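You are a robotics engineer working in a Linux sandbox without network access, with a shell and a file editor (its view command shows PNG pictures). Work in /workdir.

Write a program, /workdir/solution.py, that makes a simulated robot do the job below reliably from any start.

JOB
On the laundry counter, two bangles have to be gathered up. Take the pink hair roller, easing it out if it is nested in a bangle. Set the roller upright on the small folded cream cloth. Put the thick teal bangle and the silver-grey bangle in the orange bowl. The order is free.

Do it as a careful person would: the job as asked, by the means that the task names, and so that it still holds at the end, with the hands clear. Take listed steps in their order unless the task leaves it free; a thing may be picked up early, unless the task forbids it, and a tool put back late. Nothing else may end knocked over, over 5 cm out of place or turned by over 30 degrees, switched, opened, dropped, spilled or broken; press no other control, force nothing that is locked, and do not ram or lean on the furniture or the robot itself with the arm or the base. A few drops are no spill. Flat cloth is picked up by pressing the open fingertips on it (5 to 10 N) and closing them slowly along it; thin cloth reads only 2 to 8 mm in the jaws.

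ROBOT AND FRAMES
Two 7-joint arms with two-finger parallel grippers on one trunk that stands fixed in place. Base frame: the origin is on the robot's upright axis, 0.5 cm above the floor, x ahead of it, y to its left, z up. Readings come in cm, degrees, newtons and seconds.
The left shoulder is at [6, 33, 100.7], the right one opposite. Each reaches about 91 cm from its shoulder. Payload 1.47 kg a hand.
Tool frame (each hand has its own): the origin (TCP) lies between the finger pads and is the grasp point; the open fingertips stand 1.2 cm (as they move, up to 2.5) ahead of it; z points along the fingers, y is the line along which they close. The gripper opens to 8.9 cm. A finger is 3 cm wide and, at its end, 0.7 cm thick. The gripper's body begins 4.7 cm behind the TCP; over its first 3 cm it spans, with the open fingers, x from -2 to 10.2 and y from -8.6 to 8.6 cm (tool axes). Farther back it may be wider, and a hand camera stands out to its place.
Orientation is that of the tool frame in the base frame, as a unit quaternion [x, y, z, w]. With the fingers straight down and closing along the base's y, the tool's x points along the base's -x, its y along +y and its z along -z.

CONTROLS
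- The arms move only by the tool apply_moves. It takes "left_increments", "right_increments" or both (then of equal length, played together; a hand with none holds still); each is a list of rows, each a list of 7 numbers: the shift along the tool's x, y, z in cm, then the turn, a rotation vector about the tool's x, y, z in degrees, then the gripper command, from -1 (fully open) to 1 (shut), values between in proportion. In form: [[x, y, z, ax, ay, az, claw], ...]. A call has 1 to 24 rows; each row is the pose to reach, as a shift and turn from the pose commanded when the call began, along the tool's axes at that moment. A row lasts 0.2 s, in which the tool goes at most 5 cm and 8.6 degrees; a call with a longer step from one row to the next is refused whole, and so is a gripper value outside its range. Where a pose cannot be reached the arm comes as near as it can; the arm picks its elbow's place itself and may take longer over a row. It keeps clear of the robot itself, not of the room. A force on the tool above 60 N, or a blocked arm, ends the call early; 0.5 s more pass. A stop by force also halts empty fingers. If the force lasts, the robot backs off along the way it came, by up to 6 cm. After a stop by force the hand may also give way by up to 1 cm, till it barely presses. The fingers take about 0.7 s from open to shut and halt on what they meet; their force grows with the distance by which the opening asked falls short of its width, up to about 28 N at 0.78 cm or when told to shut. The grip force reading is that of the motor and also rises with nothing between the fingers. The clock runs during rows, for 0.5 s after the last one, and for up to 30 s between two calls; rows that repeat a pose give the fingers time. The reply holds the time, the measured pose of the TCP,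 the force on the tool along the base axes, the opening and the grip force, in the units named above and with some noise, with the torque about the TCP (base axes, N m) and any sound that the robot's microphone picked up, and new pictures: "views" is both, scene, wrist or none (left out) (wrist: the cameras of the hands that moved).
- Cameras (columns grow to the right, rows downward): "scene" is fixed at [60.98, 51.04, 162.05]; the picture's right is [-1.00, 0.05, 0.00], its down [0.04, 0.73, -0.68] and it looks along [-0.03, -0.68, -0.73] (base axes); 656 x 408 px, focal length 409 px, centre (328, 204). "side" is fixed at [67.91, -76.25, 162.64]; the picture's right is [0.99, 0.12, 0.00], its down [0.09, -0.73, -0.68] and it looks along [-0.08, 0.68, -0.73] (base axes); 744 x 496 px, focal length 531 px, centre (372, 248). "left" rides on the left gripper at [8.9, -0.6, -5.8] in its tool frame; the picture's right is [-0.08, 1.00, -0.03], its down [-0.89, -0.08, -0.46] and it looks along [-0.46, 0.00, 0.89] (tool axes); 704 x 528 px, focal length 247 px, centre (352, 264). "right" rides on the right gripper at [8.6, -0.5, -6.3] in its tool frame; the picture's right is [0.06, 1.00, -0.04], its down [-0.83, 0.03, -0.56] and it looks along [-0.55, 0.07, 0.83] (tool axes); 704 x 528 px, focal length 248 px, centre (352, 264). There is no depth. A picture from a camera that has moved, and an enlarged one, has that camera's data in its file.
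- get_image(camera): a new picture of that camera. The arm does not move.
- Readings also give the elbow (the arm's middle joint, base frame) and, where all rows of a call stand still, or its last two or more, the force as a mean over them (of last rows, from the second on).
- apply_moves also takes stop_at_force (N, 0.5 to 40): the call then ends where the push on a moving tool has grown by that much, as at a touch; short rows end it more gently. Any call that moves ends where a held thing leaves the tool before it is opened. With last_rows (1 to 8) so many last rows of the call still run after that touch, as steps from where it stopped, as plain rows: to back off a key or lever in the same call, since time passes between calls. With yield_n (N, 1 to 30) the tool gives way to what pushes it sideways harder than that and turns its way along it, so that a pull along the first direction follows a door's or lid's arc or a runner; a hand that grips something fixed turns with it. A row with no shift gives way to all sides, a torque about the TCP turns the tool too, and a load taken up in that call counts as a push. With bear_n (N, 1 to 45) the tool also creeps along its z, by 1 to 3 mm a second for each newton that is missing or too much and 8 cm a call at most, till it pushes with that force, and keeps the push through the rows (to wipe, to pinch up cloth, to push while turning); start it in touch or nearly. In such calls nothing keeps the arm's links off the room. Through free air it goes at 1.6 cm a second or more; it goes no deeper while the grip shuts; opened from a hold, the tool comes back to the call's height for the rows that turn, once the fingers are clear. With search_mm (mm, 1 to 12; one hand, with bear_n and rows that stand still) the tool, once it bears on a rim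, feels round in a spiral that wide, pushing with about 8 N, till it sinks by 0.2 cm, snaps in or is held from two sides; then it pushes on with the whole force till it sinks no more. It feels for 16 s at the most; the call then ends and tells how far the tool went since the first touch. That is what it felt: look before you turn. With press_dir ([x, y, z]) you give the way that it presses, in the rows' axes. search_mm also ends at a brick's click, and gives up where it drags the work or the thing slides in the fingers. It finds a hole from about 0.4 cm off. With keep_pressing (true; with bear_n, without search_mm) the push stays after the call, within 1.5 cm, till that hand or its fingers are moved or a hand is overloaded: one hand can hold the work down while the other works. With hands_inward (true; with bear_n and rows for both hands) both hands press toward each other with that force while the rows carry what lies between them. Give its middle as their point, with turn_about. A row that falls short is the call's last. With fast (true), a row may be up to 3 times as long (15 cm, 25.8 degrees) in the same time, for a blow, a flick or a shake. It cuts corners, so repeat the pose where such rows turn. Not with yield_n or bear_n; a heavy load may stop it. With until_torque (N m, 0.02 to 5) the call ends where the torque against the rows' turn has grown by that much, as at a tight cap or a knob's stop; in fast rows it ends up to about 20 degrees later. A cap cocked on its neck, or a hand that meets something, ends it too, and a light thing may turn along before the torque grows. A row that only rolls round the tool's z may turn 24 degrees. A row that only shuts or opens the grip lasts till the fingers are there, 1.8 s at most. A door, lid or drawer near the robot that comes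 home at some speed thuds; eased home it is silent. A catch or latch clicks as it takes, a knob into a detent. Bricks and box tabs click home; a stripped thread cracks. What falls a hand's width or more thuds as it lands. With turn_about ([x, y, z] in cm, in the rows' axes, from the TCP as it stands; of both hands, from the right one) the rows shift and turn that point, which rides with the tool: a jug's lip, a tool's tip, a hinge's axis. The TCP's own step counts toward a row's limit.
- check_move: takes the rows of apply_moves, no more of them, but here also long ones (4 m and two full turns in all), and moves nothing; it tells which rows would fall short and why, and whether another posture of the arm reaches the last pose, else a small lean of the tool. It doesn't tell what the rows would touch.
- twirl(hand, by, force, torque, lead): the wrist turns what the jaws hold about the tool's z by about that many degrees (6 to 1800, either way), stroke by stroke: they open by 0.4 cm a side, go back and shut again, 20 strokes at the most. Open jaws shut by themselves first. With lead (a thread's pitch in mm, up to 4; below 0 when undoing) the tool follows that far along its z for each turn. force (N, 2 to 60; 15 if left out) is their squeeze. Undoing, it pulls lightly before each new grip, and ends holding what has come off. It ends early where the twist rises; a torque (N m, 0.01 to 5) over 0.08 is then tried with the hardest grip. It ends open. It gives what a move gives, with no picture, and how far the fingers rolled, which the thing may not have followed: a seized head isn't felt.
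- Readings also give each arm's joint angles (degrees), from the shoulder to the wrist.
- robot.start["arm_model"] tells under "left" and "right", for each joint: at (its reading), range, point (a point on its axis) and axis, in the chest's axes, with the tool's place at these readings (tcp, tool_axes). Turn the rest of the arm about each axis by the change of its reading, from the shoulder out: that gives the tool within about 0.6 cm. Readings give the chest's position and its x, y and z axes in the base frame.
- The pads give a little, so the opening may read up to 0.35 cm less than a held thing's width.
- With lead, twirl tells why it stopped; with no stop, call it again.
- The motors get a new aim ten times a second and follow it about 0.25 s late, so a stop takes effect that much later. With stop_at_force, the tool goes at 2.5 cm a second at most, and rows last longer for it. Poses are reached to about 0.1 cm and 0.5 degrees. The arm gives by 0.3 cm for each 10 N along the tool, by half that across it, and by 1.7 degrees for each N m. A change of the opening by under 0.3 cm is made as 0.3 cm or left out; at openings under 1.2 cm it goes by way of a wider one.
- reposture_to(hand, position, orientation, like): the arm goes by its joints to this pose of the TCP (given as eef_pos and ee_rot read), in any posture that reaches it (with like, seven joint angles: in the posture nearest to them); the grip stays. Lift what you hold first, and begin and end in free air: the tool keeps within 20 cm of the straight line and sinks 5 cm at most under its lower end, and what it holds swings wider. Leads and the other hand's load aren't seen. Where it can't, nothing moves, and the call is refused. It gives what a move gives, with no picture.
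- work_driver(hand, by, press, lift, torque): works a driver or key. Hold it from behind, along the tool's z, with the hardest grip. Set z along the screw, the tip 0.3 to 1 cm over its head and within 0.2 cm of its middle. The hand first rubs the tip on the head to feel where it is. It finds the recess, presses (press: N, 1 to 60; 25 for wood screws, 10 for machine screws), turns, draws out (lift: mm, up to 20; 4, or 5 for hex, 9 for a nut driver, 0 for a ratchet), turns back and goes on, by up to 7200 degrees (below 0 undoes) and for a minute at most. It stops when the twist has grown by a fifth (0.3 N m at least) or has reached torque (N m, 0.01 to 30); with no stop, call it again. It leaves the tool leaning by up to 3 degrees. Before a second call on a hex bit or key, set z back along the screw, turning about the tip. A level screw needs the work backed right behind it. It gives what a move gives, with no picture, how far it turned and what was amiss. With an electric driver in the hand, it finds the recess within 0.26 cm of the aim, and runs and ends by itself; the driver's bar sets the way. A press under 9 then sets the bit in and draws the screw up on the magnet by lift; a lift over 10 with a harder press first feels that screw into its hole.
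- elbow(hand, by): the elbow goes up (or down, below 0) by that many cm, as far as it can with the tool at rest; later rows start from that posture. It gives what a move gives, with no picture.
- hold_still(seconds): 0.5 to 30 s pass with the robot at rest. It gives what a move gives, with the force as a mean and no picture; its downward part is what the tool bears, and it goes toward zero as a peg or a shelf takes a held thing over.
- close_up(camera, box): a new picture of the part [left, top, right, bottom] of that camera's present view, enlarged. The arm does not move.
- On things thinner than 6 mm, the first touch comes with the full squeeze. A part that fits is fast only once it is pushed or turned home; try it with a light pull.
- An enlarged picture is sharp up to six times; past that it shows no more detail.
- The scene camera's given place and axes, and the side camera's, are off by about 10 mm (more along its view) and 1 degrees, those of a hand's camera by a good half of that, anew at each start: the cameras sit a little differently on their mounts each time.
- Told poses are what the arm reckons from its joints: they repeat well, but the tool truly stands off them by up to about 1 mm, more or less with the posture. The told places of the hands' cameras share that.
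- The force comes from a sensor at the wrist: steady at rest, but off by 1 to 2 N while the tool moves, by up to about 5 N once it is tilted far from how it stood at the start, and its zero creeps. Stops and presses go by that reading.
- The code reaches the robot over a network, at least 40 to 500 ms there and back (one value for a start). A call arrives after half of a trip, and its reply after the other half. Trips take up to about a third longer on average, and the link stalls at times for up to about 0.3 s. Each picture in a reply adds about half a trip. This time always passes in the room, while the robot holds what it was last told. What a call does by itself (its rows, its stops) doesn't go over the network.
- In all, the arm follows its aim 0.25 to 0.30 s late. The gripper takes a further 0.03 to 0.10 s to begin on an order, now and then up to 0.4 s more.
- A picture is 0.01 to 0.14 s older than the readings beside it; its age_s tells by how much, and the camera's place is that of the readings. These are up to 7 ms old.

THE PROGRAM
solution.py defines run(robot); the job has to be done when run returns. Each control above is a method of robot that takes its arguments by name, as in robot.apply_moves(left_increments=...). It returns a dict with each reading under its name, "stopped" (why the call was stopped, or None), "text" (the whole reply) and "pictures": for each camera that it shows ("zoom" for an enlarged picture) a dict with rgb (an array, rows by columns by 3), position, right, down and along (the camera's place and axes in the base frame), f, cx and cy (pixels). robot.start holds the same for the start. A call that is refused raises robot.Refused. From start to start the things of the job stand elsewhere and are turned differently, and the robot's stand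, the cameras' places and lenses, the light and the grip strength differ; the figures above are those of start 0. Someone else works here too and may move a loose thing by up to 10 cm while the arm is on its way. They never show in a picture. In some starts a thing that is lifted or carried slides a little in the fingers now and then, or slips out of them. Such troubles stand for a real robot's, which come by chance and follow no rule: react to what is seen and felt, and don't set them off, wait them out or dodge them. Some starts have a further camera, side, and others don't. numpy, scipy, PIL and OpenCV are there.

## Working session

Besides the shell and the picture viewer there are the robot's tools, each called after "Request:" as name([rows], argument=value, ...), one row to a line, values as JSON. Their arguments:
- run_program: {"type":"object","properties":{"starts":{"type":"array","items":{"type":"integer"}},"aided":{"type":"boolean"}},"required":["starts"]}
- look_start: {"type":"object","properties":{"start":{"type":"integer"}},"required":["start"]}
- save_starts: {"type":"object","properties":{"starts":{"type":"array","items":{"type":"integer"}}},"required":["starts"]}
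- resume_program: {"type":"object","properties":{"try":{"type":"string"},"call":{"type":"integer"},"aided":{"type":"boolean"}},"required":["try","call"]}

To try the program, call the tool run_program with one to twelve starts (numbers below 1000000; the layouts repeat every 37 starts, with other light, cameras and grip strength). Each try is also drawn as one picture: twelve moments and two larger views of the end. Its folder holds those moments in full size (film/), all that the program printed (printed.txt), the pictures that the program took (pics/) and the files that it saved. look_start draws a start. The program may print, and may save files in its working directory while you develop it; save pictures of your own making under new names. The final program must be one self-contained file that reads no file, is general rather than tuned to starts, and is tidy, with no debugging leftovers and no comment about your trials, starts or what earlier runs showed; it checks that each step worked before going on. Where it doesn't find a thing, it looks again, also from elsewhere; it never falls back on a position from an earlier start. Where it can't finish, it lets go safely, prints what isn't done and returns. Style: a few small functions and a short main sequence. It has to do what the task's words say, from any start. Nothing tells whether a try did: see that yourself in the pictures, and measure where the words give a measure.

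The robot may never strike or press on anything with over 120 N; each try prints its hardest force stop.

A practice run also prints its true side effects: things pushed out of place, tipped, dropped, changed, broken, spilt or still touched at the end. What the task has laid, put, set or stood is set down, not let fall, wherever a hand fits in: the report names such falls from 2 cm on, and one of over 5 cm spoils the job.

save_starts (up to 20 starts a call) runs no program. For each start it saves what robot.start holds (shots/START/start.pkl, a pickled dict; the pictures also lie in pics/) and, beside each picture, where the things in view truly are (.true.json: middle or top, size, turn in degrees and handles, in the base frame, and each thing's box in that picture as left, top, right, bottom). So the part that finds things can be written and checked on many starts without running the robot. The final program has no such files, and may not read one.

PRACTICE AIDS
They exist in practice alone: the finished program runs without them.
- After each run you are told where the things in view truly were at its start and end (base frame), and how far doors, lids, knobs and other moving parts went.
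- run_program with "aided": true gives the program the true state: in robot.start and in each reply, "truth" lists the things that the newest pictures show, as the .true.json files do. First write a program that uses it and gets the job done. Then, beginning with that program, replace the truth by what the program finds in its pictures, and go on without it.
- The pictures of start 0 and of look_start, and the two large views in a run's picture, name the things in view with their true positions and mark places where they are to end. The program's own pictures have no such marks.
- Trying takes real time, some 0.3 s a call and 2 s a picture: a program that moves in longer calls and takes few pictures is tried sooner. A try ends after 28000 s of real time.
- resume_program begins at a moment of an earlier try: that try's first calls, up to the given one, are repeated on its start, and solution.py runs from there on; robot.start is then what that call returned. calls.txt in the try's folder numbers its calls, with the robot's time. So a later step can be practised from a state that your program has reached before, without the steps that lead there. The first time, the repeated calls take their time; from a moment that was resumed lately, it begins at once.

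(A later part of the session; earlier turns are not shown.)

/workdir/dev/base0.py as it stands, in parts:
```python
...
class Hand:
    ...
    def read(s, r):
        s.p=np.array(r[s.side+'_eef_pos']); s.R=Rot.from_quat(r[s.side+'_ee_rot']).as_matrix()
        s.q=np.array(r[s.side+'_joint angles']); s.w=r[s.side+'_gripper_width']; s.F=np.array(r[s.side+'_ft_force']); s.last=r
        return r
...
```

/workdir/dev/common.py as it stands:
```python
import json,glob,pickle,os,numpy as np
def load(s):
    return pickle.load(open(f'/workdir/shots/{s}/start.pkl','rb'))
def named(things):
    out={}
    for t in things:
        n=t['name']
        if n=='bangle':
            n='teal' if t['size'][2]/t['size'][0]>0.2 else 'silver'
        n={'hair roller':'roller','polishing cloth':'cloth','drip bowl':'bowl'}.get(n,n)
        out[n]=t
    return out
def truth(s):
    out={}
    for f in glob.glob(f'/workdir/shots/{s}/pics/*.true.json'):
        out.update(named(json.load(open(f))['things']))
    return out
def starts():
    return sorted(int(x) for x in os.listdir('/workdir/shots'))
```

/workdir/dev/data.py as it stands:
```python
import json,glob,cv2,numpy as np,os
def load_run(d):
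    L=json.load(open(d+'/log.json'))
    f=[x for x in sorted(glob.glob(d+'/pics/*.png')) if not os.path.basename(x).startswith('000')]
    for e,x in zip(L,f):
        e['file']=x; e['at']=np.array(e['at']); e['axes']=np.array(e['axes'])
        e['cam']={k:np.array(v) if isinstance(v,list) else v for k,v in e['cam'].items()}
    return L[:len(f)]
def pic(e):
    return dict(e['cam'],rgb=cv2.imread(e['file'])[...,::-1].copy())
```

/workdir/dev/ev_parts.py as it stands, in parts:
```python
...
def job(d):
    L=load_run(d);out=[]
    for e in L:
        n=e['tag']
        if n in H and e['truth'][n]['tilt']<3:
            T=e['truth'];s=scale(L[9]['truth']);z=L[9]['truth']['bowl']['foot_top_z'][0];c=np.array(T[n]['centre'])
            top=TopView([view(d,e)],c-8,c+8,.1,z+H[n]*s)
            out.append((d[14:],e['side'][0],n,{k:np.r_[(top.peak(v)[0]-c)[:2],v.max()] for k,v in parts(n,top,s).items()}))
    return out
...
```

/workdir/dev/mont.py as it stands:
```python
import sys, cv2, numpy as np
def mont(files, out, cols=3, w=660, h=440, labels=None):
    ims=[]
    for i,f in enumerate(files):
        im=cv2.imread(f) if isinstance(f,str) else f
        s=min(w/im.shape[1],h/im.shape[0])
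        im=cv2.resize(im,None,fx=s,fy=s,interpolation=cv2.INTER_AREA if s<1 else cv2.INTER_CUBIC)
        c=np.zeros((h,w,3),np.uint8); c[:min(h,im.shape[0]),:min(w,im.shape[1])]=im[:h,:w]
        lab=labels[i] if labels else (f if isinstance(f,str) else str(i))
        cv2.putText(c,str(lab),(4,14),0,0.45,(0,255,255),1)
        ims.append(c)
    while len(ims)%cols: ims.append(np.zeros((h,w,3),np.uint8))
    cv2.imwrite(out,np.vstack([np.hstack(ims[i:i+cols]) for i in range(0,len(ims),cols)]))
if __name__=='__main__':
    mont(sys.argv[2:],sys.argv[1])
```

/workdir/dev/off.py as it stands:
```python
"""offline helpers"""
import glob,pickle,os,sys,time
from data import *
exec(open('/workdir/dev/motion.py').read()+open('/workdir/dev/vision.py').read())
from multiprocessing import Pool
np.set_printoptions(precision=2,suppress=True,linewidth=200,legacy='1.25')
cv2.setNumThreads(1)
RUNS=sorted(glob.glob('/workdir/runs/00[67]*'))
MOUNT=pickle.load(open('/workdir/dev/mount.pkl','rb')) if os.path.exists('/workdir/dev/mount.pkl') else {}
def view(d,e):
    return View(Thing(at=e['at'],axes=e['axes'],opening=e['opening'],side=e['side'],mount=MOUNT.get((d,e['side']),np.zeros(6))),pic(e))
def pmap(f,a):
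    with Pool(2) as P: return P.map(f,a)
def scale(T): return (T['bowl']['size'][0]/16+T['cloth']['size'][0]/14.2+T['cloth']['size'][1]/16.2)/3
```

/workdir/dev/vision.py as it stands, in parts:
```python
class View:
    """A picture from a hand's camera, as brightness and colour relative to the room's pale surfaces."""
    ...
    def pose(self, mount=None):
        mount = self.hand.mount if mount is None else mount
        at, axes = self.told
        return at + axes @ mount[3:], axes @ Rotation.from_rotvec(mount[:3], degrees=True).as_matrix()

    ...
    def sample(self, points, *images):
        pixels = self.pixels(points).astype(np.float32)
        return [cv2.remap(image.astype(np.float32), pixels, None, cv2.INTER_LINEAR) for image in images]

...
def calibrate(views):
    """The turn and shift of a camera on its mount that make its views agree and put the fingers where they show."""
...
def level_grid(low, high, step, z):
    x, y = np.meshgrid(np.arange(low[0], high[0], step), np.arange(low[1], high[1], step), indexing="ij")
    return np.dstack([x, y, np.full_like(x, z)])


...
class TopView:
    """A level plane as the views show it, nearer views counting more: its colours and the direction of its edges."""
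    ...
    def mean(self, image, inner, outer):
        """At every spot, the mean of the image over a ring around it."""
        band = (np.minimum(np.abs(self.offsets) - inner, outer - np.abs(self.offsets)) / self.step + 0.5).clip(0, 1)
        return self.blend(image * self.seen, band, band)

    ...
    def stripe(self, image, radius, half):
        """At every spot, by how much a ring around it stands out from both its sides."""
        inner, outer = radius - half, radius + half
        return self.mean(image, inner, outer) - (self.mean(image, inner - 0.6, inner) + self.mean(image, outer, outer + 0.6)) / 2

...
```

View /workdir/dev/m1.jpg

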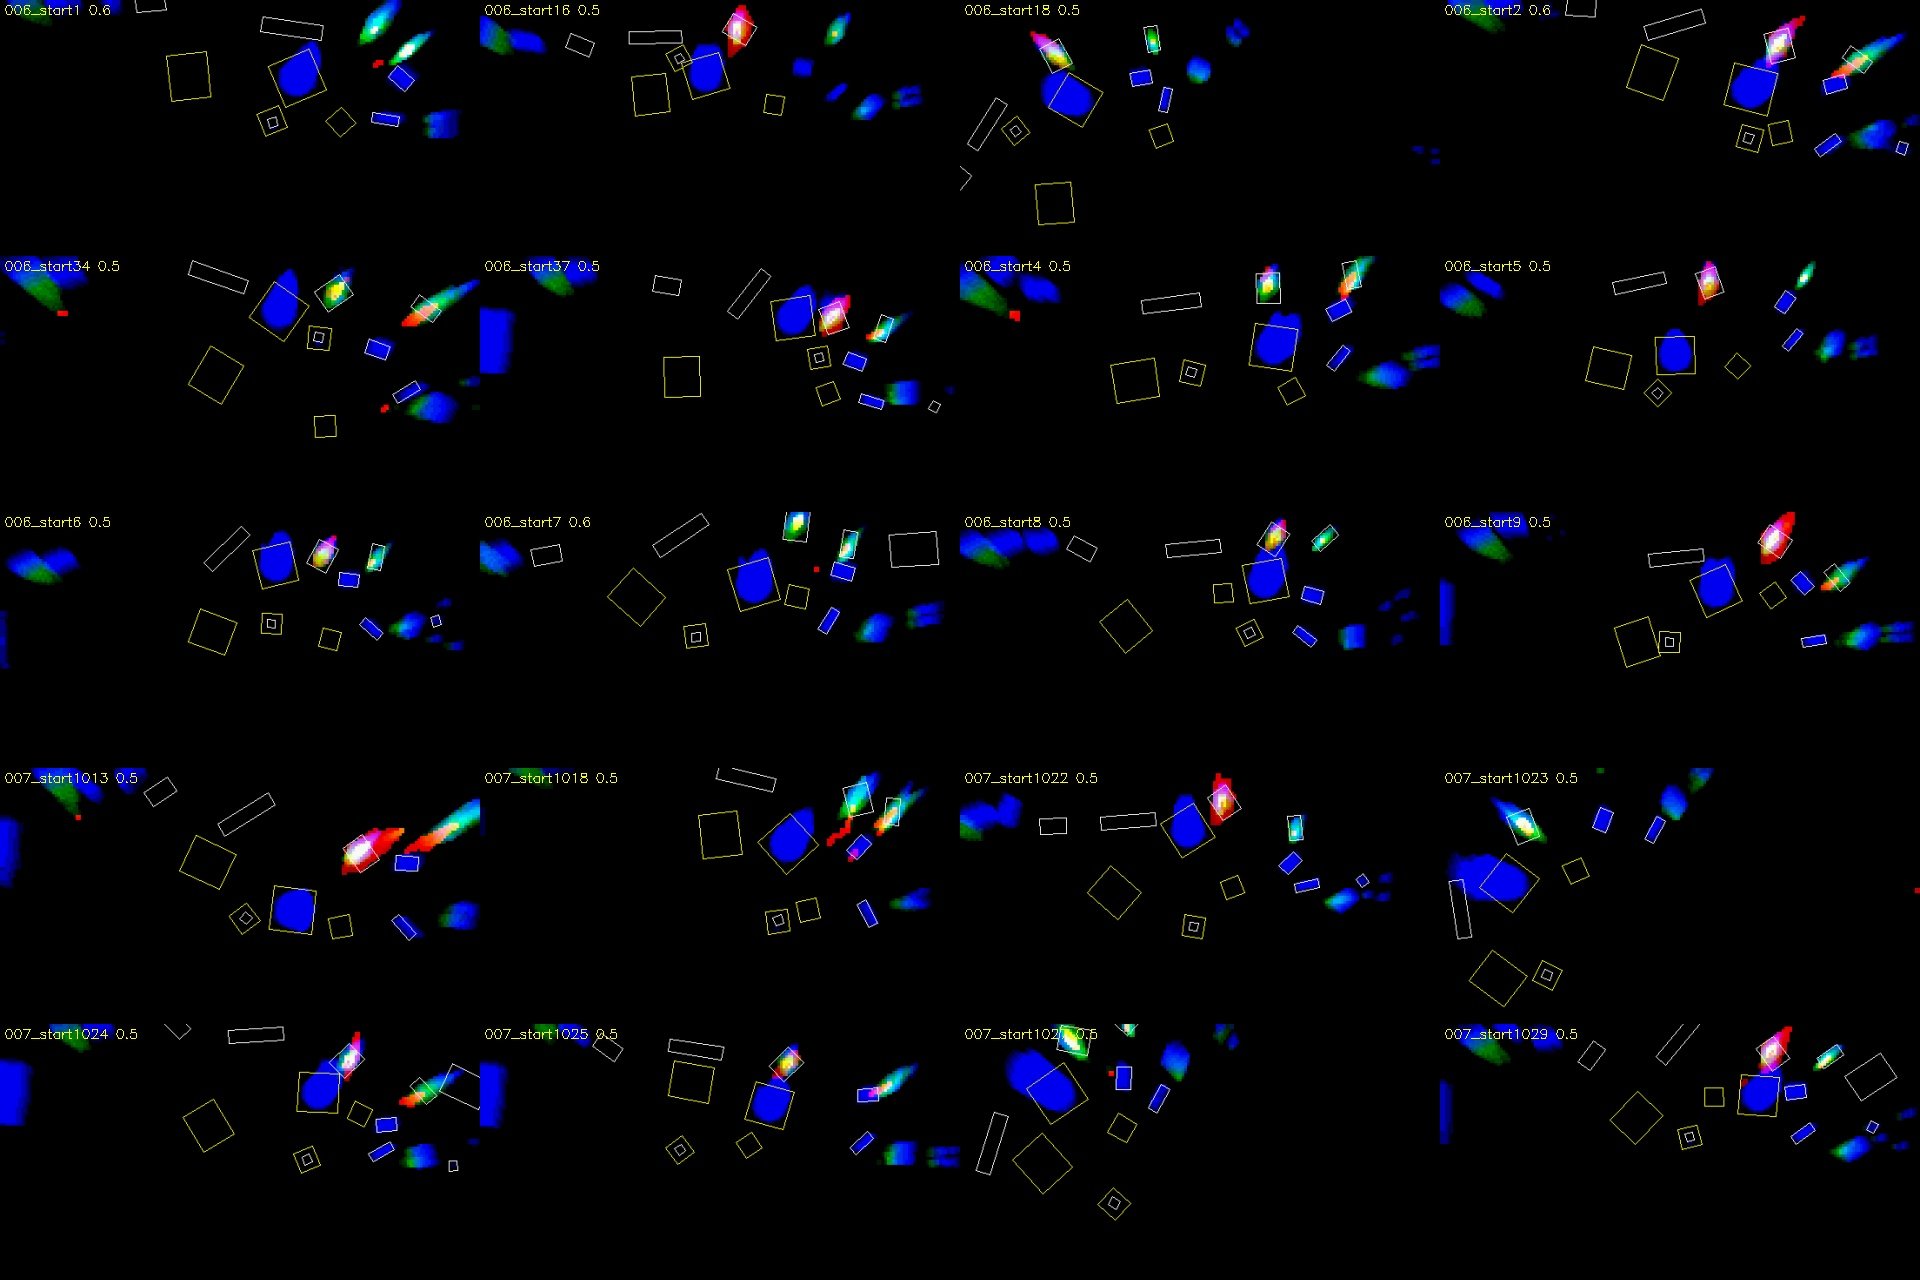

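```bash
cd /workdir/dev; cat > t.py <<'P'
from off import *
import common
A=[(s%37,s,common.truth(s)) for s in common.starts()]
for d in RUNS:
    s=int(d.split('start')[1])
    if s>100:
        T={}
        for e in load_run(d)[::-1]: T.update(e['truth'])
        A.append((s%37,s,T))
pickle.dump(A,open('layouts.pkl','wb'))
from collections import Counter
C=Counter(a[0] for a in A)
for l,s,T in sorted(A,key=lambda a:a[:2]):
    if C[l]>1 and l in(0,1,16,19,23,24,28,35): print(l,s,round(scale(T),3),*[T[n]['centre'][:2] for n in('roller','silver','cloth','bowl')])
print(sorted({k for a in A for k in a[2]}))
for k in ('garment steamer','steamer','spray bottle'):
    D=[(round(min(np.hypot(T[k]['centre'][0]-6,abs(T[k]['centre'][1])-33),999)/scale(T)*.92),s) for l,s,T in A if k in T]; print(k,sorted(D)[:5])
P
python3 t.py
```

```text
0 0 0.957 [72.5, -38.5] [58.7, -41.9] [65.2, 13.9] [87.6, -28.5]
0 37 0.957 [72.5, -38.5] [58.7, -41.9] [65.2, 13.9] [87.6, -28.5]
1 1 1.078 [64.5, -13.1] [64.7, -39.1] [82.2, 19.1] [81.5, -22.5]
1 38 1.078 [64.5, -13.1] [64.7, -39.1] [82.2, 19.1] [81.5, -22.5]
16 16 0.927 [89.1, 15.1] [71.4, -21.2] [75.3, 26.1] [82.4, 5.0]
16 53 0.927 [89.1, 15.1] [71.4, -21.2] [75.3, 26.1] [82.4, 5.0]
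19 19 1.039 [53.1, -22.9] [57.0, -34.4] [85.9, -0.6] [82.4, -26.7]
19 1018 1.039 [53.1, -22.9] [57.0, -34.4] [85.9, -0.6] [82.4, -26.7]
23 23 0.968 [50.7, 1.9] [65.6, -12.9] [63.7, 32.4] [87.5, 4.1]
23 1022 0.968 [50.7, 1.9] [65.6, -12.9] [63.7, 32.4] [87.5, 4.1]
24 24 1.03 [32.3, 50.5] [72.0, 39.4] [30.8, 69.2] [67.3, 64.9]
24 1023 1.03 [32.2, 50.4] [72.0, 39.4] [30.8, 69.2] [67.3, 64.9]
28 28 1.08 [42.8, 32.3] [71.6, 29.3] [57.9, 59.9] [84.7, 54.3]
28 1027 1.08 [42.8, 32.3] [71.6, 29.3] [57.9, 59.9] [84.7, 54.2]
35 35 1.069 [70.4, -3.8] [66.4, -38.5] [82.9, -24.2] [82.9, -51.8]
35 1034 1.069 [70.4, -3.8] [66.4, -38.5] [82.9, -24.2] [82.9, -51.8]
['bar of laundry soap', 'bowl', 'cloth', 'fabric softener', 'flannel', 'hand steamer', 'hand steamer steam switch', 'laundry capsule', 'laundry pod tub', 'lid', 'lint roller', 'measuring jug', 'pair of sports socks', 'roller', 'silver', 'sponge', 'stain brush', 'stain powder tub', 'stain spray', 'stain spray trigger', 'teal', 'thick bleach bottle', 'tumble dryer power button', 'tumble dryer program dial', 'tumble dryer start button', 'tumble dryer water tank', 'washing machine program dial', 'washing machine soap drawer']
garment steamer []
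steamer []
spray bottle []
```

```bash
cd /workdir/dev; cat > t.py <<'P'
from off import *
A=pickle.load(open('layouts.pkl','rb'))
for k in ('hand steamer','stain spray','measuring jug'):
    D=[(round(np.hypot(T[k]['centre'][0]-6,abs(T[k]['centre'][1])-33)),s,round(T[k]['foot_top_z'][1]),T[k]['centre'][:2]) for l,s,T in A if k in T]; print(k,len(D),sorted(D)[:4])
    print('  size',[(np.array(T[k]['size'])/scale(T)) for l,s,T in A if k in T][0])
    for n in('roller','silver','cloth','bowl'):
        print('   ',n,sorted({(round(np.linalg.norm(np.subtract(T[k]['centre'],T[n]['centre'])[:2])),l) for l,s,T in A if k in T})[:4])
for k in('lint roller','bar of laundry soap','stain brush','sponge','bowl','roller','cloth'):
    print(k,[(np.array(T[k]['size'])/scale(T)) for l,s,T in A if k in T][0])
    for n in('roller','silver'):
        print('   ',n,sorted({(round(np.linalg.norm(np.subtract(T[k]['centre'],T[n]['centre'])[:2]),1),l) for l,s,T in A if k in T})[:5])
P
python3 t.py
```

```text
hand steamer 10 [(73, 1031, 110, [79.2, -38.4]), (74, 1013, 120, [78.6, -47.0]), (78, 1034, 122, [73.8, -70.6]), (87, 1023, 118, [89.1, 59.6])]
  size [ 8.77 11.15 26.77]
    roller [(41, 25), (45, 30), (49, 23), (51, 14)]
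    silver [(21, 25), (21, 32), (26, 24), (28, 30)]
    cloth [(37, 26), (47, 35), (49, 28), (54, 23)]
    bowl [(15, 32), (16, 25), (17, 23), (17, 26)]
stain spray 8 [(62, 1034, 117, [58.9, -65.5]), (83, 1022, 107, [88.5, -37.0]), (85, 1030, 114, [82.5, -69.9]), (86, 1031, 105, [85.8, -66.0])]
  size [ 9.91  5.2  22.52]
    roller [(52, 25), (54, 23), (60, 19), (62, 30)]
    silver [(26, 25), (28, 35), (33, 23), (41, 28)]
    cloth [(48, 35), (63, 28), (67, 19), (74, 23)]
    bowl [(28, 35), (31, 30), (38, 28), (40, 25)]
measuring jug 3 [(62, 1034, 108, [36.0, -87.6]), (94, 1029, 96, [91.2, -73.7]), (98, 1024, 98, [87.4, -87.0])]
  size [17.3  12.01 14.5 ]
    roller [(67, 25), (73, 30), (91, 35)]
    silver [(42, 25), (58, 35), (61, 30)]
    cloth [(79, 35), (91, 30), (100, 25)]
    bowl [(44, 30), (56, 25), (59, 35)]
lint roller [21.72  5.15  5.15]
    roller [(36.5, 32), (37.4, 30), (39.0, 26), (39.8, 14), (41.7, 24)]
    silver [(25.8, 30), (33.5, 35), (35.9, 32), (41.9, 26), (46.7, 24)]
bar of laundry soap [8.   5.24 2.76]
    roller [(33.3, 25), (41.8, 19), (44.1, 30), (44.3, 23), (46.3, 35)]
    silver [(11.1, 25), (11.6, 35), (19.0, 28), (22.2, 24), (24.2, 23)]
stain brush [9.45 3.55 3.37]
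    roller [(28.7, 25), (34.1, 19), (43.4, 30), (43.5, 28), (46.2, 23)]
    silver [(16.7, 25), (18.1, 28), (22.5, 19), (23.4, 35), (24.3, 14)]Traceback (most recent call last):
  File "/workdir/dev/t.py", line 9, in <module>
    print(k,[(np.array(T[k]['size'])/scale(T)) for l,s,T in A if k in T][0])
                       ~~~~^^^^^^^^
KeyError: 'size'
```

```bash
cd /workdir/dev
cat > t.py <<'P'
from off import *
from mont import mont
ims=[];ls=[]
for d in RUNS:
    L=load_run(d)
    for e in L:
        if e['tag'] in('teal_done','silver_done','end'):
            T=e['truth'];c=np.array(T['bowl']['centre']);v=view(d,e)
            g=level_grid(c-9,c+9,.12,T['bowl']['foot_top_z'][0]+1.5)
            im=np.dstack(v.sample(g,*v.rgb.transpose(2,0,1)))[::-1,::-1,::-1];ims.append((255*(im/255)**.7).astype(np.uint8));ls.append(d[23:])
mont(ims[:60],'m1.jpg',12,150,150,ls)
P
python3 t.py
```

```text
(no output)
```

View /workdir/dev/m1.jpg

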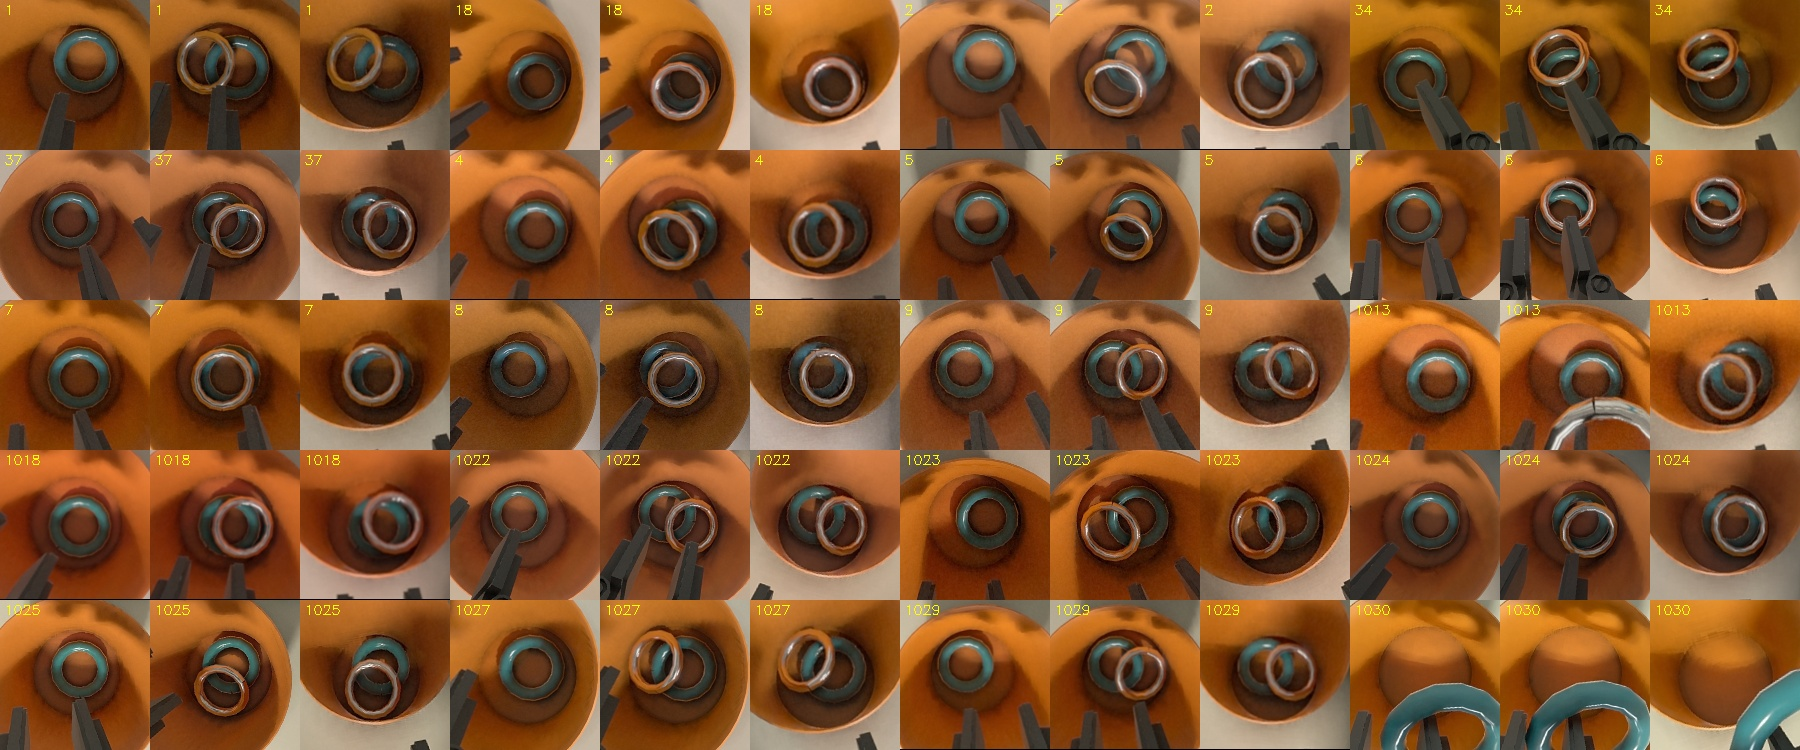

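```bash
cd /workdir/dev; cat > t.py <<'P'
from off import *
def job(d):
    L=load_run(d);out=[]
    for e in L:
        if e['tag'] in('teal_done','silver_done','end'):
            T=e['truth'];c=np.array(T['bowl']['centre']);v=view(d,e);s=scale(T);z=T['bowl']['foot_top_z'][0];S=[]
            for h in(.7,2,3.3):
                top=TopView([v],c-10,c+10,.2,z+h);ins=np.linalg.norm(top.grid[...,:2]-c[:2],axis=2)<5
                teal=top.mean((top.red<.1)*1.,2.4*s,3.6*s)
                sh=(ndimage.white_tophat(top.light,8)/.25-.3).clip(0,1)*(top.red>0)
                S.append([(x*ins).max() for x in(teal,top.stripe(-top.red,3*s,.72*s),top.mean(sh,2.55*s,3.25*s),top.stripe(sh,2.9*s,.45*s))])
            inb=[np.linalg.norm(np.array(T[n]['centre'])-c)<6 for n in('teal','silver')]
            out.append((tuple(inb),np.max(S,0)))
    return out
R=sum(pmap(job,RUNS),[])
for k in sorted({r[0] for r in R}):
    E=np.array([r[1] for r in R if r[0]==k]);print(k,len(E),np.percentile(E,[0,10,50,90,100],axis=0).T)
P
python3 t.py
```

```text
(False, False) 3 [[0.41 0.46 0.67 0.67 0.67]
 [0.16 0.19 0.29 0.3  0.3 ]
 [0.27 0.28 0.3  0.31 0.31]
 [0.14 0.14 0.14 0.15 0.15]]
(True, False) 22 [[0.79 0.83 0.89 0.92 0.95]
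 [0.61 0.67 0.78 0.89 0.98]
 [0.29 0.31 0.42 0.5  0.58]
 [0.14 0.15 0.17 0.23 0.32]]
(True, True) 41 [[0.37 0.59 0.72 0.81 0.88]
 [0.26 0.37 0.53 0.64 0.78]
 [0.78 0.85 0.93 0.96 0.98]
 [0.35 0.42 0.5  0.59 0.7 ]]
```

```bash
cd /workdir/dev; cp motion.py motion_aided.py; cat > motion.py <<'P'
"""Stands the pink hair roller on the cream cloth and lays both bangles in the orange bowl.

Lengths are in cm and angles in degrees. The things' sizes are nominal; their scale is measured on the bowl.
"""
import functools
import itertools
from types import SimpleNamespace as Plan

import cv2
import numpy as np
from scipy import ndimage
from scipy.optimize import least_squares
from scipy.spatial.transform import Rotation

UP = np.array([0.0, 0.0, 1.0])
ARM_LENGTH, WRIST_BACK, WRIST_ASIDE = 64.5, 24.7, 7.6
PAD_HALF, PAD_THICK, FULL_OPEN = 1.55, 0.7, 8.9
BOWL_FOOT, BOWL_RIM, BOWL_HEIGHT, BOWL_WALL = 6.0, 8.0, 9.05, 0.3
ROLLER_RADIUS, ROLLER_HOLE, ROLLER_HEIGHT = 1.6, 0.62, 6.0
CLOTH_HALF, CLOTH_HEIGHT = (6.9, 7.9), 1.2
BANGLES = {"teal": (3.0, 0.72), "silver": (2.95, 0.5)}  # radius of the ring and of its tube
WORK_AREA = (10, -92), (112, 92)


class Trouble(Exception):
    """A step did not work."""


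# ---------------------------------------------------------------- the hands

def orient(yaw, tilt, roll=0.0):
    """Tool axes with the fingers leaning from straight down towards the heading yaw, the camera ahead of them."""
    return (Rotation.from_euler("ZYX", [yaw, -tilt, 180], degrees=True)
            * Rotation.from_euler("z", roll, degrees=True)).as_matrix()


def heading(yaw):
    return np.array([np.cos(np.radians(yaw)), np.sin(np.radians(yaw)), 0])


def tip_ahead(opening):
    return np.sqrt(5.5 ** 2 - (opening / 2 - 0.9) ** 2) - 3.0


def box_edges(*spans):
    axes = [np.linspace(low, high, int((high - low) / 1.2) + 2) for low, high in spans]
    points = np.array(list(itertools.product(*axes)))
    return points[sum(np.isin(points[:, i], axes[i][[0, -1]]).astype(int) for i in range(3)) > 1]


@functools.lru_cache
def hand_parts(opening):
    """Points in the tool frame on three parts of each finger, the gripper's body, the camera and the plug."""
    half, tip = opening / 2, tip_ahead(opening)
    knuckle = np.interp(opening, [0, 5, FULL_OPEN], [5.5, 7.5, 8.7]), -3.9 - 0.35 * opening
    finger = [box_edges((-PAD_HALF, PAD_HALF), (half, half + PAD_THICK), (tip - 4.2, tip)),
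              box_edges((-0.85, 0.85), (half + PAD_THICK, half + 1.4), (tip - 4.5, tip - 0.8)),
              np.vstack([np.linspace([x, half + 2, tip - 4.5], [x / 2, *knuckle], 5) for x in (-1.4, 1.4)]
                        + [np.linspace([x, *knuckle], [x, 5.2, knuckle[1] - 2.2], 4) for x in (-0.7, 0.7)])]
    body = [(a * x * (1.85 - 0.13 * z), b * y * (4.6 if z > -5 else 5.2), z) for z in np.arange(-4.8, -16, -1.0)
            for x, y in ((1, 0), (1, 0.5), (0.85, 0.92), (0.5, 1)) for a in (1, -1) for b in (1, -1)]
    camera, plug = box_edges((7.5, 11.5), (-2, 2), (-10.2, -6)), box_edges((-5.6, -3.2), (-1.6, 1.6), (-12.1, -8.4))
    return finger + [part * [1, -1, 1] for part in finger] + [np.array(body), camera, plug]


class Hand:
    def __init__(self, robot, side):
        self.robot, self.side, self.outward = robot, side, 1 if side == "left" else -1
        self.shoulder = np.add(robot.start["chest position"], robot.start["arm_model"][side]["point"][1])
        self.mount = np.zeros(6)  # how its camera is turned and shifted from the told pose
        self.asked = FULL_OPEN
        self.taken = None  # the plan by which it took what it holds
        self.note(robot.start)

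    def note(self, reply):
        self.at = np.array(reply[self.side + "_eef_pos"])
        self.axes = Rotation.from_quat(reply[self.side + "_ee_rot"]).as_matrix()
        self.opening = reply[self.side + "_gripper_width"]
        return reply.get("stopped")

    def bearing(self, point):
        return np.degrees(np.arctan2(point[1] - self.shoulder[1], point[0] - self.shoulder[0]))

    def station(self, bearing, distance, height, tilt, roll=0):
        """A pose given from the shoulder, mirrored for the right arm."""
        yaw = self.outward * bearing
        return self.shoulder + distance * heading(yaw) + height * UP, orient(yaw, tilt, self.outward * roll)

    def wrist(self, at, axes):
        arm = at - WRIST_BACK * axes[:, 2] - self.shoulder
        aside = arm - np.multiply.outer(arm @ axes[:, 2], axes[:, 2])
        return self.shoulder + arm - WRIST_ASIDE * aside / np.linalg.norm(aside, axis=-1, keepdims=True)

    def stretch(self, at, axes):
        return np.linalg.norm(self.wrist(at, axes) - self.shoulder, axis=-1)

    def within_reach(self, at, axes, length=ARM_LENGTH):
        for _ in range(4):
            at = at - heading(self.bearing(at)) * max(0, self.stretch(at, axes) - length)
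        return at

    def body(self, at, axes, opening):
        """Points on the hand and on the underside of the wrist and the forearm."""
        wrist = self.wrist(at, axes)
        line = np.vstack([at - np.outer([19, 23, 27], axes[:, 2]), np.linspace(wrist, self.shoulder, 25)[:8]])
        under = [line + side * axes[:, 1] - 4.6 * UP for side in (-5, -2, 2, 5)]
        return np.vstack([at + np.vstack(hand_parts(opening)) @ axes.T, *under])

    def look(self):
        return View(self, self.robot.get_image(camera=self.side)["pictures"][self.side])

    def play(self, rows, **options):
        return self.note(self.robot.apply_moves(**{self.side + "_increments": np.asarray(rows).tolist()}, **options))

    def glide(self, at, axes, step, **options):
        """Goes straight towards a pose, by at most step in a row, and gives the reason if it was stopped."""
        for _ in range(5):
            shift = (at - self.at) @ self.axes
            turn = Rotation.from_matrix(self.axes.T @ axes).as_rotvec(degrees=True)
            count = int(max(np.linalg.norm(shift) / step, np.linalg.norm(turn) / 7.5)) + 1
            stopped = self.play([[*shift * k / count, *turn * k / count, 1 - 2 * self.asked / FULL_OPEN]
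                                 for k in range(1, min(count, 24) + 1)], **options)
            if stopped or count <= 24:
                break
        return stopped

    def move(self, at, axes=None, step=3.0, **options):
        stopped = self.glide(at, self.axes if axes is None else axes, step, **options)
        if stopped or np.linalg.norm(at - self.at) > 1.0:
            raise Trouble(f"the {self.side} hand fell short: {stopped or 'out of reach'}")

    def touch(self, at):
        """Goes slowly towards a point and tells whether it met something."""
        return bool(self.glide(at, self.axes, 0.15, stop_at_force=3))

    def grip(self, opening, rows=5):
        widths = np.linspace(self.opening, opening, rows + 1)[1:].clip(0, FULL_OPEN)
        self.asked = opening
        self.play([[0, 0, 0, 0, 0, 0, 1 - 2 * width / FULL_OPEN] for width in [*widths, widths[-1]]])
P
sed -i '/^BOWL_FOOT, BOWL_RIM, BOWL_HEIGHT = /d; /^WORK_AREA = /d' vision.py
cat > plan.py <<'P'


# ---------------------------------------------------------------- planning

def intrusion(posts, points):
    """How deep the points reach into the posts: upright cones (x, y, z, height, foot radius, top radius, weight)."""
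    x, y, z, height, foot, top, weight = np.transpose(posts)[..., None]
    up = (points[:, 2] - z) / height
    aside = foot + (top - foot) * up - np.hypot(points[:, 0] - x, points[:, 1] - y)
    return (weight * np.minimum(aside, height * (1 - up))).max(1).clip(0).sum()


def way_out(at, axes, z):
    """The point at height z on the way up and back out of a pose."""
    way = UP - axes[:, 2]
    return at + np.multiply.outer(z - at[..., 2], way / way[2])


def cheapest(plans):
    return min(plans, key=lambda plan: plan.cost, default=Plan(cost=np.inf))


def plan_visit(hand, posts, at, axes, opening, lift, z):
    """The way from height z down to a pose, the last part of it vertical, with a cost for what is in the way."""
    near = at + lift * UP
    stretch = hand.stretch(np.array([at, near]), axes)
    if stretch.max() > ARM_LENGTH:
        return Plan(cost=np.inf)
    top = hand.within_reach(way_out(near, axes, z), axes)
    cost = max(intrusion(posts, hand.body(point, axes, opening)) for point in (at, *np.linspace(near, top, 4)))
    sideways = 1 - heading(hand.bearing(at) - 90) @ axes[:, 1]
    cost += 0.6 * sideways + max(0, 22 - stretch.min()) / 3 + max(0, stretch.max() - 60) / 15
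    return Plan(cost=cost, hand=hand, at=at, axes=axes, near=near, top=top, opening=opening)


def plan_roller(scene, hand, foot, tilt):
    """How to hold the roller by its upper end as it stands at foot."""
    posts, plans = scene.posts(without="roller"), []
    for yaw in hand.bearing(foot) + np.arange(-90, 91, 5):
        at = foot + (ROLLER_HEIGHT * scene.scale - 0.5) * UP - 0.6 * np.sin(np.radians(tilt)) * heading(yaw)
        plans.append(plan_visit(hand, posts, at, orient(yaw, tilt), 4.8, 3.5, scene.rim + 8))
    return cheapest(plans)


def plan_roller_move(scene, hands):
    plans = []
    for hand, tilt in itertools.product(hands, range(20, 66, 5)):
        take, put = (plan_roller(scene, hand, foot, tilt) for foot in (scene.places["roller"], scene.cloth_top()))
        take.cost, take.tilt = take.cost + put.cost + abs(tilt - 28) / 25, tilt
        plans.append(take)
    return cheapest(plans)


def plan_pinch(scene, hand, name):
    """How to pinch a bangle's wall with the fingertips' lower corners, which cannot wedge in its hole."""
    radius, tube = np.multiply(BANGLES[name], scene.scale)
    centre, opening, posts, plans = scene.places[name], 2 * tube + 2.0, scene.posts(), []
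    for tilt, turn, side in itertools.product(range(30, 61, 5), range(-90, 91, 6), (1, -1)):
        yaw, slope = hand.bearing(centre) + turn, np.tan(np.radians(tilt))
        axes = orient(yaw, tilt)
        corner = centre + side * (radius - 0.1) * axes[:, 1] - heading(yaw) * tube * (1 / slope - slope) / 2
        plans.append(plan_visit(hand, posts, corner - axes @ [-PAD_HALF, 0, tip_ahead(opening)], axes, opening, 2.5, scene.rim + 6))
        plans[-1].cost += abs(tilt - 40) / 15
    plan = cheapest(plans)
    if plan.cost < np.inf:
        plan.load = (centre + tube * UP + radius * np.array([heading(a) for a in range(0, 360, 24)]) - plan.at) @ plan.axes
    return plan


def plan_lay(scene, hand, name, load):
    """The pose that brings a held bangle (load: its points in the tool frame) lowest in the bowl."""
    tube, bowl, posts = BANGLES[name][1] * scene.scale, scene.places["bowl"], scene.posts(without="bowl")
    opening, yaw, best = 2 * tube + 1.2, hand.bearing(bowl), Plan(cost=np.inf)
    spots = bowl + level_grid((-7, -3), (3, 3.1), 0.5, 0).reshape(-1, 3) @ orient(yaw, 0).T
    for tilt, turn, roll in itertools.product(range(8, 57, 4), (0, -20, 20), (0, -15, 15, -30, 30, -60, 60)):
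        axes = orient(yaw + turn, tilt, roll)
        at = spots[hand.stretch(spots + 7 * UP, axes) < ARM_LENGTH + 1]
        if not len(at):
            continue
        parts, ring = np.vstack(hand_parts(opening)) @ axes.T, load @ axes.T - tube * UP
        hand_z = (scene.bowl_surface(at[:, None] + parts, 0.45) - parts[:, 2]).max(1)
        at[:, 2] = np.maximum(hand_z, (scene.bowl_surface(at[:, None] + ring, tube + 0.2) - ring[:, 2]).max(1))
        top = way_out(at, axes, scene.rim + 2.5 - ring[:, 2].min())
        costs = 1.5 * (at[:, 2] - bowl[2] - BOWL_WALL) + ring[:, 2].mean() + ring[:, 2].min() / 2 + (abs(roll) + abs(turn)) / 200
        costs[np.maximum(hand.stretch(at, axes), hand.stretch(top, axes)) > ARM_LENGTH] = np.inf
        i = costs.argmin()
        if costs[i] < best.cost:
            cost = costs[i] + max(intrusion(posts, hand.body(point, axes, opening)) for point in np.linspace(at[i], top[i], 3))
            deepest = way_out(at[i], axes, max(hand_z[i], at[i, 2] - 0.5))
            best = cheapest([best, Plan(cost=cost, hand=hand, at=deepest, axes=axes, top=top[i], opening=opening,
                                        near=way_out(at[i], axes, at[i, 2] + 3))])
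    return best


def plan_bangle_move(scene, hands, name):
    plans = [plan_pinch(scene, hand, name) for hand in hands]
    for plan in plans:
        if plan.cost < np.inf:
            plan.cost += plan_lay(scene, plan.hand, name, plan.load).cost
    return cheapest(plans)
P
cat > scene0.py <<'P'


class Scene:
    @property
    def rim(self):
        return self.z + BOWL_HEIGHT * self.scale

    def cloth_top(self):
        return self.places["cloth"] + CLOTH_HEIGHT * self.scale * UP

    def bowl_surface(self, points, margin):
        """The height that points must keep to stay over the bowl's floor and a margin off its wall."""
        foot, rim = BOWL_FOOT * self.scale - BOWL_WALL - margin, BOWL_RIM * self.scale - BOWL_WALL - margin
        distance = np.linalg.norm(points[..., :2] - self.places["bowl"][:2], axis=-1)
        return np.interp(distance, [foot, rim, rim + 2, rim + 2.2], [self.z + BOWL_WALL, self.rim + margin, self.rim + margin, self.z])

    def posts(self, without=None):
        own = {"counter": (60, 0, self.z - 10.2, 10, 200, 200, 3),
               "bowl": (*self.places["bowl"], *np.multiply([BOWL_HEIGHT, BOWL_FOOT, BOWL_RIM], self.scale) + 0.8, 3),
               "roller": (*self.places["roller"], (ROLLER_HEIGHT + CLOTH_HEIGHT) * self.scale + 1, 2.8, 2.8, 3)}
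        return self.clutter + [post for name, post in own.items() if name != without]
P
cat > ev_plan.py <<'P'
from off import *
import common
exec(open('plan.py').read()+open('scene0.py').read())
robot=Plan(start=common.load(0));hands=[Hand(robot,'left'),Hand(robot,'right')]
A={l:T for l,s,T in pickle.load(open('layouts.pkl','rb')) if s<37}
for d in RUNS:
    T={}
    for e in load_run(d)[::-1]: T.update(e['truth'])
    A[int(d.split('start')[1])%37]=T
def info(p):
    if p.cost==np.inf: return 'NONE'
    h=p.hand;a=p.axes;tilt=np.degrees(np.arccos(-a[2,2]));yaw=np.degrees(np.arctan2(a[1,2],a[0,2]));roll=Rotation.from_matrix(orient(yaw,tilt).T@a).as_rotvec(degrees=True)[2]
    return f"{h.side[0]} c{p.cost:.1f} ({tilt:.0f},{yaw-h.bearing(p.at):.0f},{roll:.0f})"
def job(l):
    T=A[l];S=Scene();S.scale=s=scale(T);S.z=z=T['bowl']['foot_top_z'][0];S.places={n:np.r_[T[n]['centre'][:2],z] for n in('bowl','roller','teal','silver','cloth')};S.clutter=[]
    for k,v in{'hand steamer':(28*s,4.5,8.5,1),'stain spray':(28*s,4.5,8.5,1),'bar of laundry soap':(4,4.5,4.5,1),'stain brush':(4,4.5,4.5,1)}.items():
        if k in T: S.clutter.append((*T[k]['centre'][:2],z,*v))
    t=time.time();p=plan_roller_move(S,hands);o=f"{l} roller {info(p)}";S.places['roller']=S.places['cloth']
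    for n in BANGLES:
        p=plan_bangle_move(S,hands,n);o+=f" | {n} {info(p)}"
        if p.cost<np.inf:
            q=plan_lay(S,p.hand,n,p.load);G=(q.at+p.load@q.axes.T)[:,2]-z-.3-BANGLES[n][1]*s;o+=f" lay {info(q)} {G.mean():.1f}/{G.min():.1f}"
    return o+f" {time.time()-t:.0f}s"
if __name__=='__main__':
    for o in pmap(job,[int(a) for a in sys.argv[1:]] or range(37)): print(o)
P
sed -i 's/View(Thing(/View(Plan(/' off.py; time python3 ev_plan.py
```

```text
0 roller r c0.1 (30,-0,-0) | teal r c1.1 (40,2,-0) lay r c1.1 (28,1,-30) 0.7/-0.3 | silver r c1.1 (40,-3,-0) lay r c1.1 (28,-1,30) 0.8/-0.1 6s
1 roller l c0.3 (30,-0,-0) | teal r c1.2 (40,3,-0) lay r c1.2 (32,1,-30) 0.6/-0.5 | silver r c0.9 (40,3,-0) lay r c0.9 (28,1,-15) 0.7/-0.1 6s
2 roller l c0.6 (40,-0,-0) | teal r c1.0 (40,-3,-0) lay r c1.0 (24,1,-15) 0.8/-0.2 | silver r c0.9 (40,-3,-0) lay r c0.9 (28,1,-15) 0.6/-0.2 7s
3 roller l c0.1 (30,-0,-0) | teal l c1.1 (40,-34,-0) lay l c1.0 (24,-1,15) 0.8/-0.1 | silver l c0.9 (40,-3,-0) lay l c0.8 (28,-1,15) 0.6/-0.2 7s
4 roller l c0.1 (30,-0,-0) | teal r c1.1 (40,2,-0) lay r c1.1 (32,1,-30) 1.0/-0.0 | silver r c0.9 (40,-3,-0) lay r c0.9 (28,20,-15) 0.8/-0.0 8s
5 roller l c0.1 (30,-0,-0) | teal r c1.0 (40,2,-0) lay r c1.0 (24,-19,-15) 0.7/-0.1 | silver r c0.8 (40,-2,-0) lay r c0.8 (28,-0,15) 0.7/0.0 11s
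6 roller l c0.1 (30,-0,-0) | teal r c4.8 (40,2,-0) lay r c4.8 (48,1,-15) 3.4/2.7 | silver r c4.8 (40,3,-0) lay r c4.8 (48,1,-15) 3.4/2.7 4s
7 roller l c0.1 (30,-0,-0) | teal r c1.2 (40,2,-0) lay r c1.2 (32,1,-30) 1.0/-0.0 | silver r c1.1 (40,2,-0) lay r c1.1 (32,0,-30) 0.7/-0.3 6s
8 roller l c0.1 (30,-0,-0) | teal r c1.0 (40,3,-0) lay r c1.0 (24,1,-15) 0.9/0.0 | silver r c0.9 (40,-2,-0) lay r c0.9 (24,-0,15) 0.7/-0.2 7s
9 roller r c0.1 (30,-0,-0) | teal r c1.0 (40,2,-0) lay r c1.0 (24,1,-15) 0.9/-0.0 | silver r c0.9 (40,2,-0) lay r c0.9 (24,0,-15) 0.5/-0.3 8s
10 roller r c0.1 (30,-0,-0) | teal r c0.9 (40,-3,-0) lay r c0.9 (28,-20,15) 0.7/0.0 | silver r c0.9 (40,-3,-0) lay r c0.9 (24,-1,15) 0.8/-0.0 10s
11 roller l c0.1 (30,-0,-0) | teal r c1.1 (40,2,-0) lay r c1.1 (24,-19,-15) 0.9/0.0 | silver r c1.0 (40,-3,-0) lay r c1.0 (24,0,-15) 0.4/-0.5 9s
12 roller l c0.2 (30,-0,-0) | teal r c1.8 (40,2,-0) lay r c1.8 (36,1,-30) 1.4/0.5 | silver r c1.8 (40,3,-0) lay r c1.8 (36,1,-30) 1.4/0.5 6s
13 roller l c0.1 (30,-0,-0) | teal r c1.4 (40,2,-0) lay r c1.4 (32,-19,-30) 1.1/0.1 | silver r c1.4 (40,3,-0) lay r c1.4 (32,-19,-30) 1.1/0.2 7s
14 roller l c0.1 (30,-0,-0) | teal r c1.2 (40,3,-0) lay r c1.2 (32,-1,30) 1.0/-0.0 | silver r c0.8 (40,-2,-0) lay r c0.8 (28,1,-15) 0.6/-0.1 11s
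15 roller r c0.1 (30,-0,-0) | teal r c1.0 (40,2,-0) lay r c1.0 (24,-19,-15) 0.6/-0.3 | silver r c0.9 (40,3,-0) lay r c0.9 (24,0,-15) 0.7/-0.1 7s
16 roller l c1.2 (50,-35,-0) | teal l c1.3 (40,-14,-0) lay l c1.1 (32,-1,30) 0.8/-0.1 | silver l c1.1 (40,-4,-0) lay l c0.9 (28,0,-15) 0.8/0.1 7s
17 roller l c0.7 (40,-0,-0) | teal r c1.2 (40,3,-0) lay r c1.2 (32,1,-30) 0.5/-0.5 | silver r c1.2 (40,-3,-0) lay r c1.2 (32,0,-30) 0.5/-0.5 7s
18 roller l c0.2 (25,-0,-0) | teal l c1.0 (40,2,-0) lay l c1.0 (24,1,-15) 0.9/-0.0 | silver l c0.9 (40,3,-0) lay l c0.9 (24,0,-15) 0.5/-0.3 8s
19 roller r c1.0 (45,-0,-0) | teal r c1.2 (40,-2,-0) lay r c1.2 (32,1,-30) 1.0/-0.0 | silver r c1.0 (40,3,-0) lay r c1.0 (28,-20,15) 0.8/0.0 7s
20 roller l c0.3 (30,-0,-0) | teal r c1.2 (40,2,0) lay r c1.2 (32,1,-30) 0.9/-0.1 | silver r c0.9 (40,3,0) lay r c0.9 (28,1,-15) 0.6/-0.2 8s
21 roller r c0.2 (30,-0,-0) | teal r c1.0 (40,2,-0) lay r c1.0 (24,-19,-15) 0.6/-0.2 | silver l c0.8 (40,3,-0) lay l c0.8 (28,0,-15) 0.7/0.1 11s
22 roller l c0.3 (30,-0,-0) | teal r c5.9 (40,-2,0) lay r c5.9 (52,18,15) 4.1/3.3 | silver r c5.8 (40,-3,-0) lay r c5.8 (52,-2,15) 4.1/3.3 4s
23 roller l c0.1 (30,-0,-0) | teal l c4.5 (40,3,-0) lay l c4.5 (44,1,-15) 3.1/2.6 | silver l c4.4 (40,2,-0) lay l c4.4 (44,2,-15) 3.0/2.5 6s
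24 roller l c0.2 (25,35,-0) | teal l c1.4 (40,-58,-0) lay l c1.1 (24,19,15) 0.9/0.0 | silver l c1.0 (40,3,-0) lay l c1.0 (24,0,-15) 0.4/-0.5 9s
25 roller l c0.2 (30,-0,-0) | teal r c1.0 (40,3,-0) lay r c1.0 (24,1,-15) 0.9/-0.0 | silver r c0.9 (40,2,-0) lay r c0.9 (24,0,-15) 0.5/-0.4 8s
26 roller l c0.9 (45,-0,-0) | teal r c1.0 (40,2,-0) lay r c1.0 (24,1,-15) 0.9/0.0 | silver r c0.9 (40,3,0) lay r c0.9 (24,0,-15) 0.7/-0.2 12s
27 roller l c0.1 (30,-0,-0) | teal l c1.0 (40,-3,-0) lay l c1.0 (24,-19,-15) 0.8/-0.1 | silver l c1.2 (40,-4,-0) lay l c0.9 (24,0,-15) 0.8/-0.0 14s
28 roller l c0.1 (30,-0,-0) | teal l c2.3 (40,29,-0) lay l c2.3 (40,-1,-60) 1.6/-0.3 | silver l c2.2 (40,3,-0) lay l c2.2 (40,-1,-60) 1.7/-0.2 6s
29 roller l c0.1 (30,-0,-0) | teal r c2.1 (40,2,-0) lay r c2.1 (32,-2,60) 1.8/-0.0 | silver r c2.1 (40,-3,-0) lay r c2.1 (36,-0,-60) 1.6/-0.2 6s
30 roller l c0.1 (30,-0,-0) | teal r c1.0 (40,2,-0) lay r c1.0 (28,-19,-15) 0.8/0.1 | silver r c0.9 (40,-2,-0) lay r c0.9 (24,-1,15) 0.9/0.0 9s
31 roller r c0.1 (30,-0,-0) | teal r c1.2 (40,3,-0) lay r c1.2 (32,-1,30) 1.0/-0.0 | silver r c1.1 (40,3,-0) lay r c1.1 (24,-0,15) 1.0/0.1 10s
32 roller l c0.1 (30,-0,-0) | teal r c1.0 (40,-2,-0) lay r c1.0 (24,-1,15) 0.9/0.0 | silver r c0.9 (40,3,-0) lay r c0.9 (24,0,-15) 0.7/-0.2 10s
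33 roller l c0.1 (30,-0,-0) | teal r c1.2 (40,-3,-0) lay r c1.2 (32,-1,30) 1.0/0.0 | silver r c0.9 (40,3,-0) lay r c0.9 (28,1,-15) 0.8/0.1 13s
34 roller r c0.1 (30,-0,-0) | teal r c5.4 (40,2,-0) lay r c5.4 (44,-18,-15) 3.6/3.1 | silver r c5.5 (40,22,-0) lay r c5.5 (44,-18,-15) 3.7/3.2 6s
35 roller r c0.2 (30,-0,-0) | teal r c1.2 (40,3,-0) lay r c1.2 (32,1,-30) 0.5/-0.5 | silver r c1.2 (40,3,-0) lay r c1.2 (32,0,-30) 0.5/-0.5 7s
36 roller l c0.1 (30,-0,-0) | teal r c1.0 (40,3,-0) lay r c1.0 (24,1,-15) 0.8/-0.0 | silver r c0.9 (40,2,-0) lay r c0.9 (24,0,-15) 0.6/-0.3 10s
real	2m39.124s
user	4m4.382s
sys	0m51.377s
```

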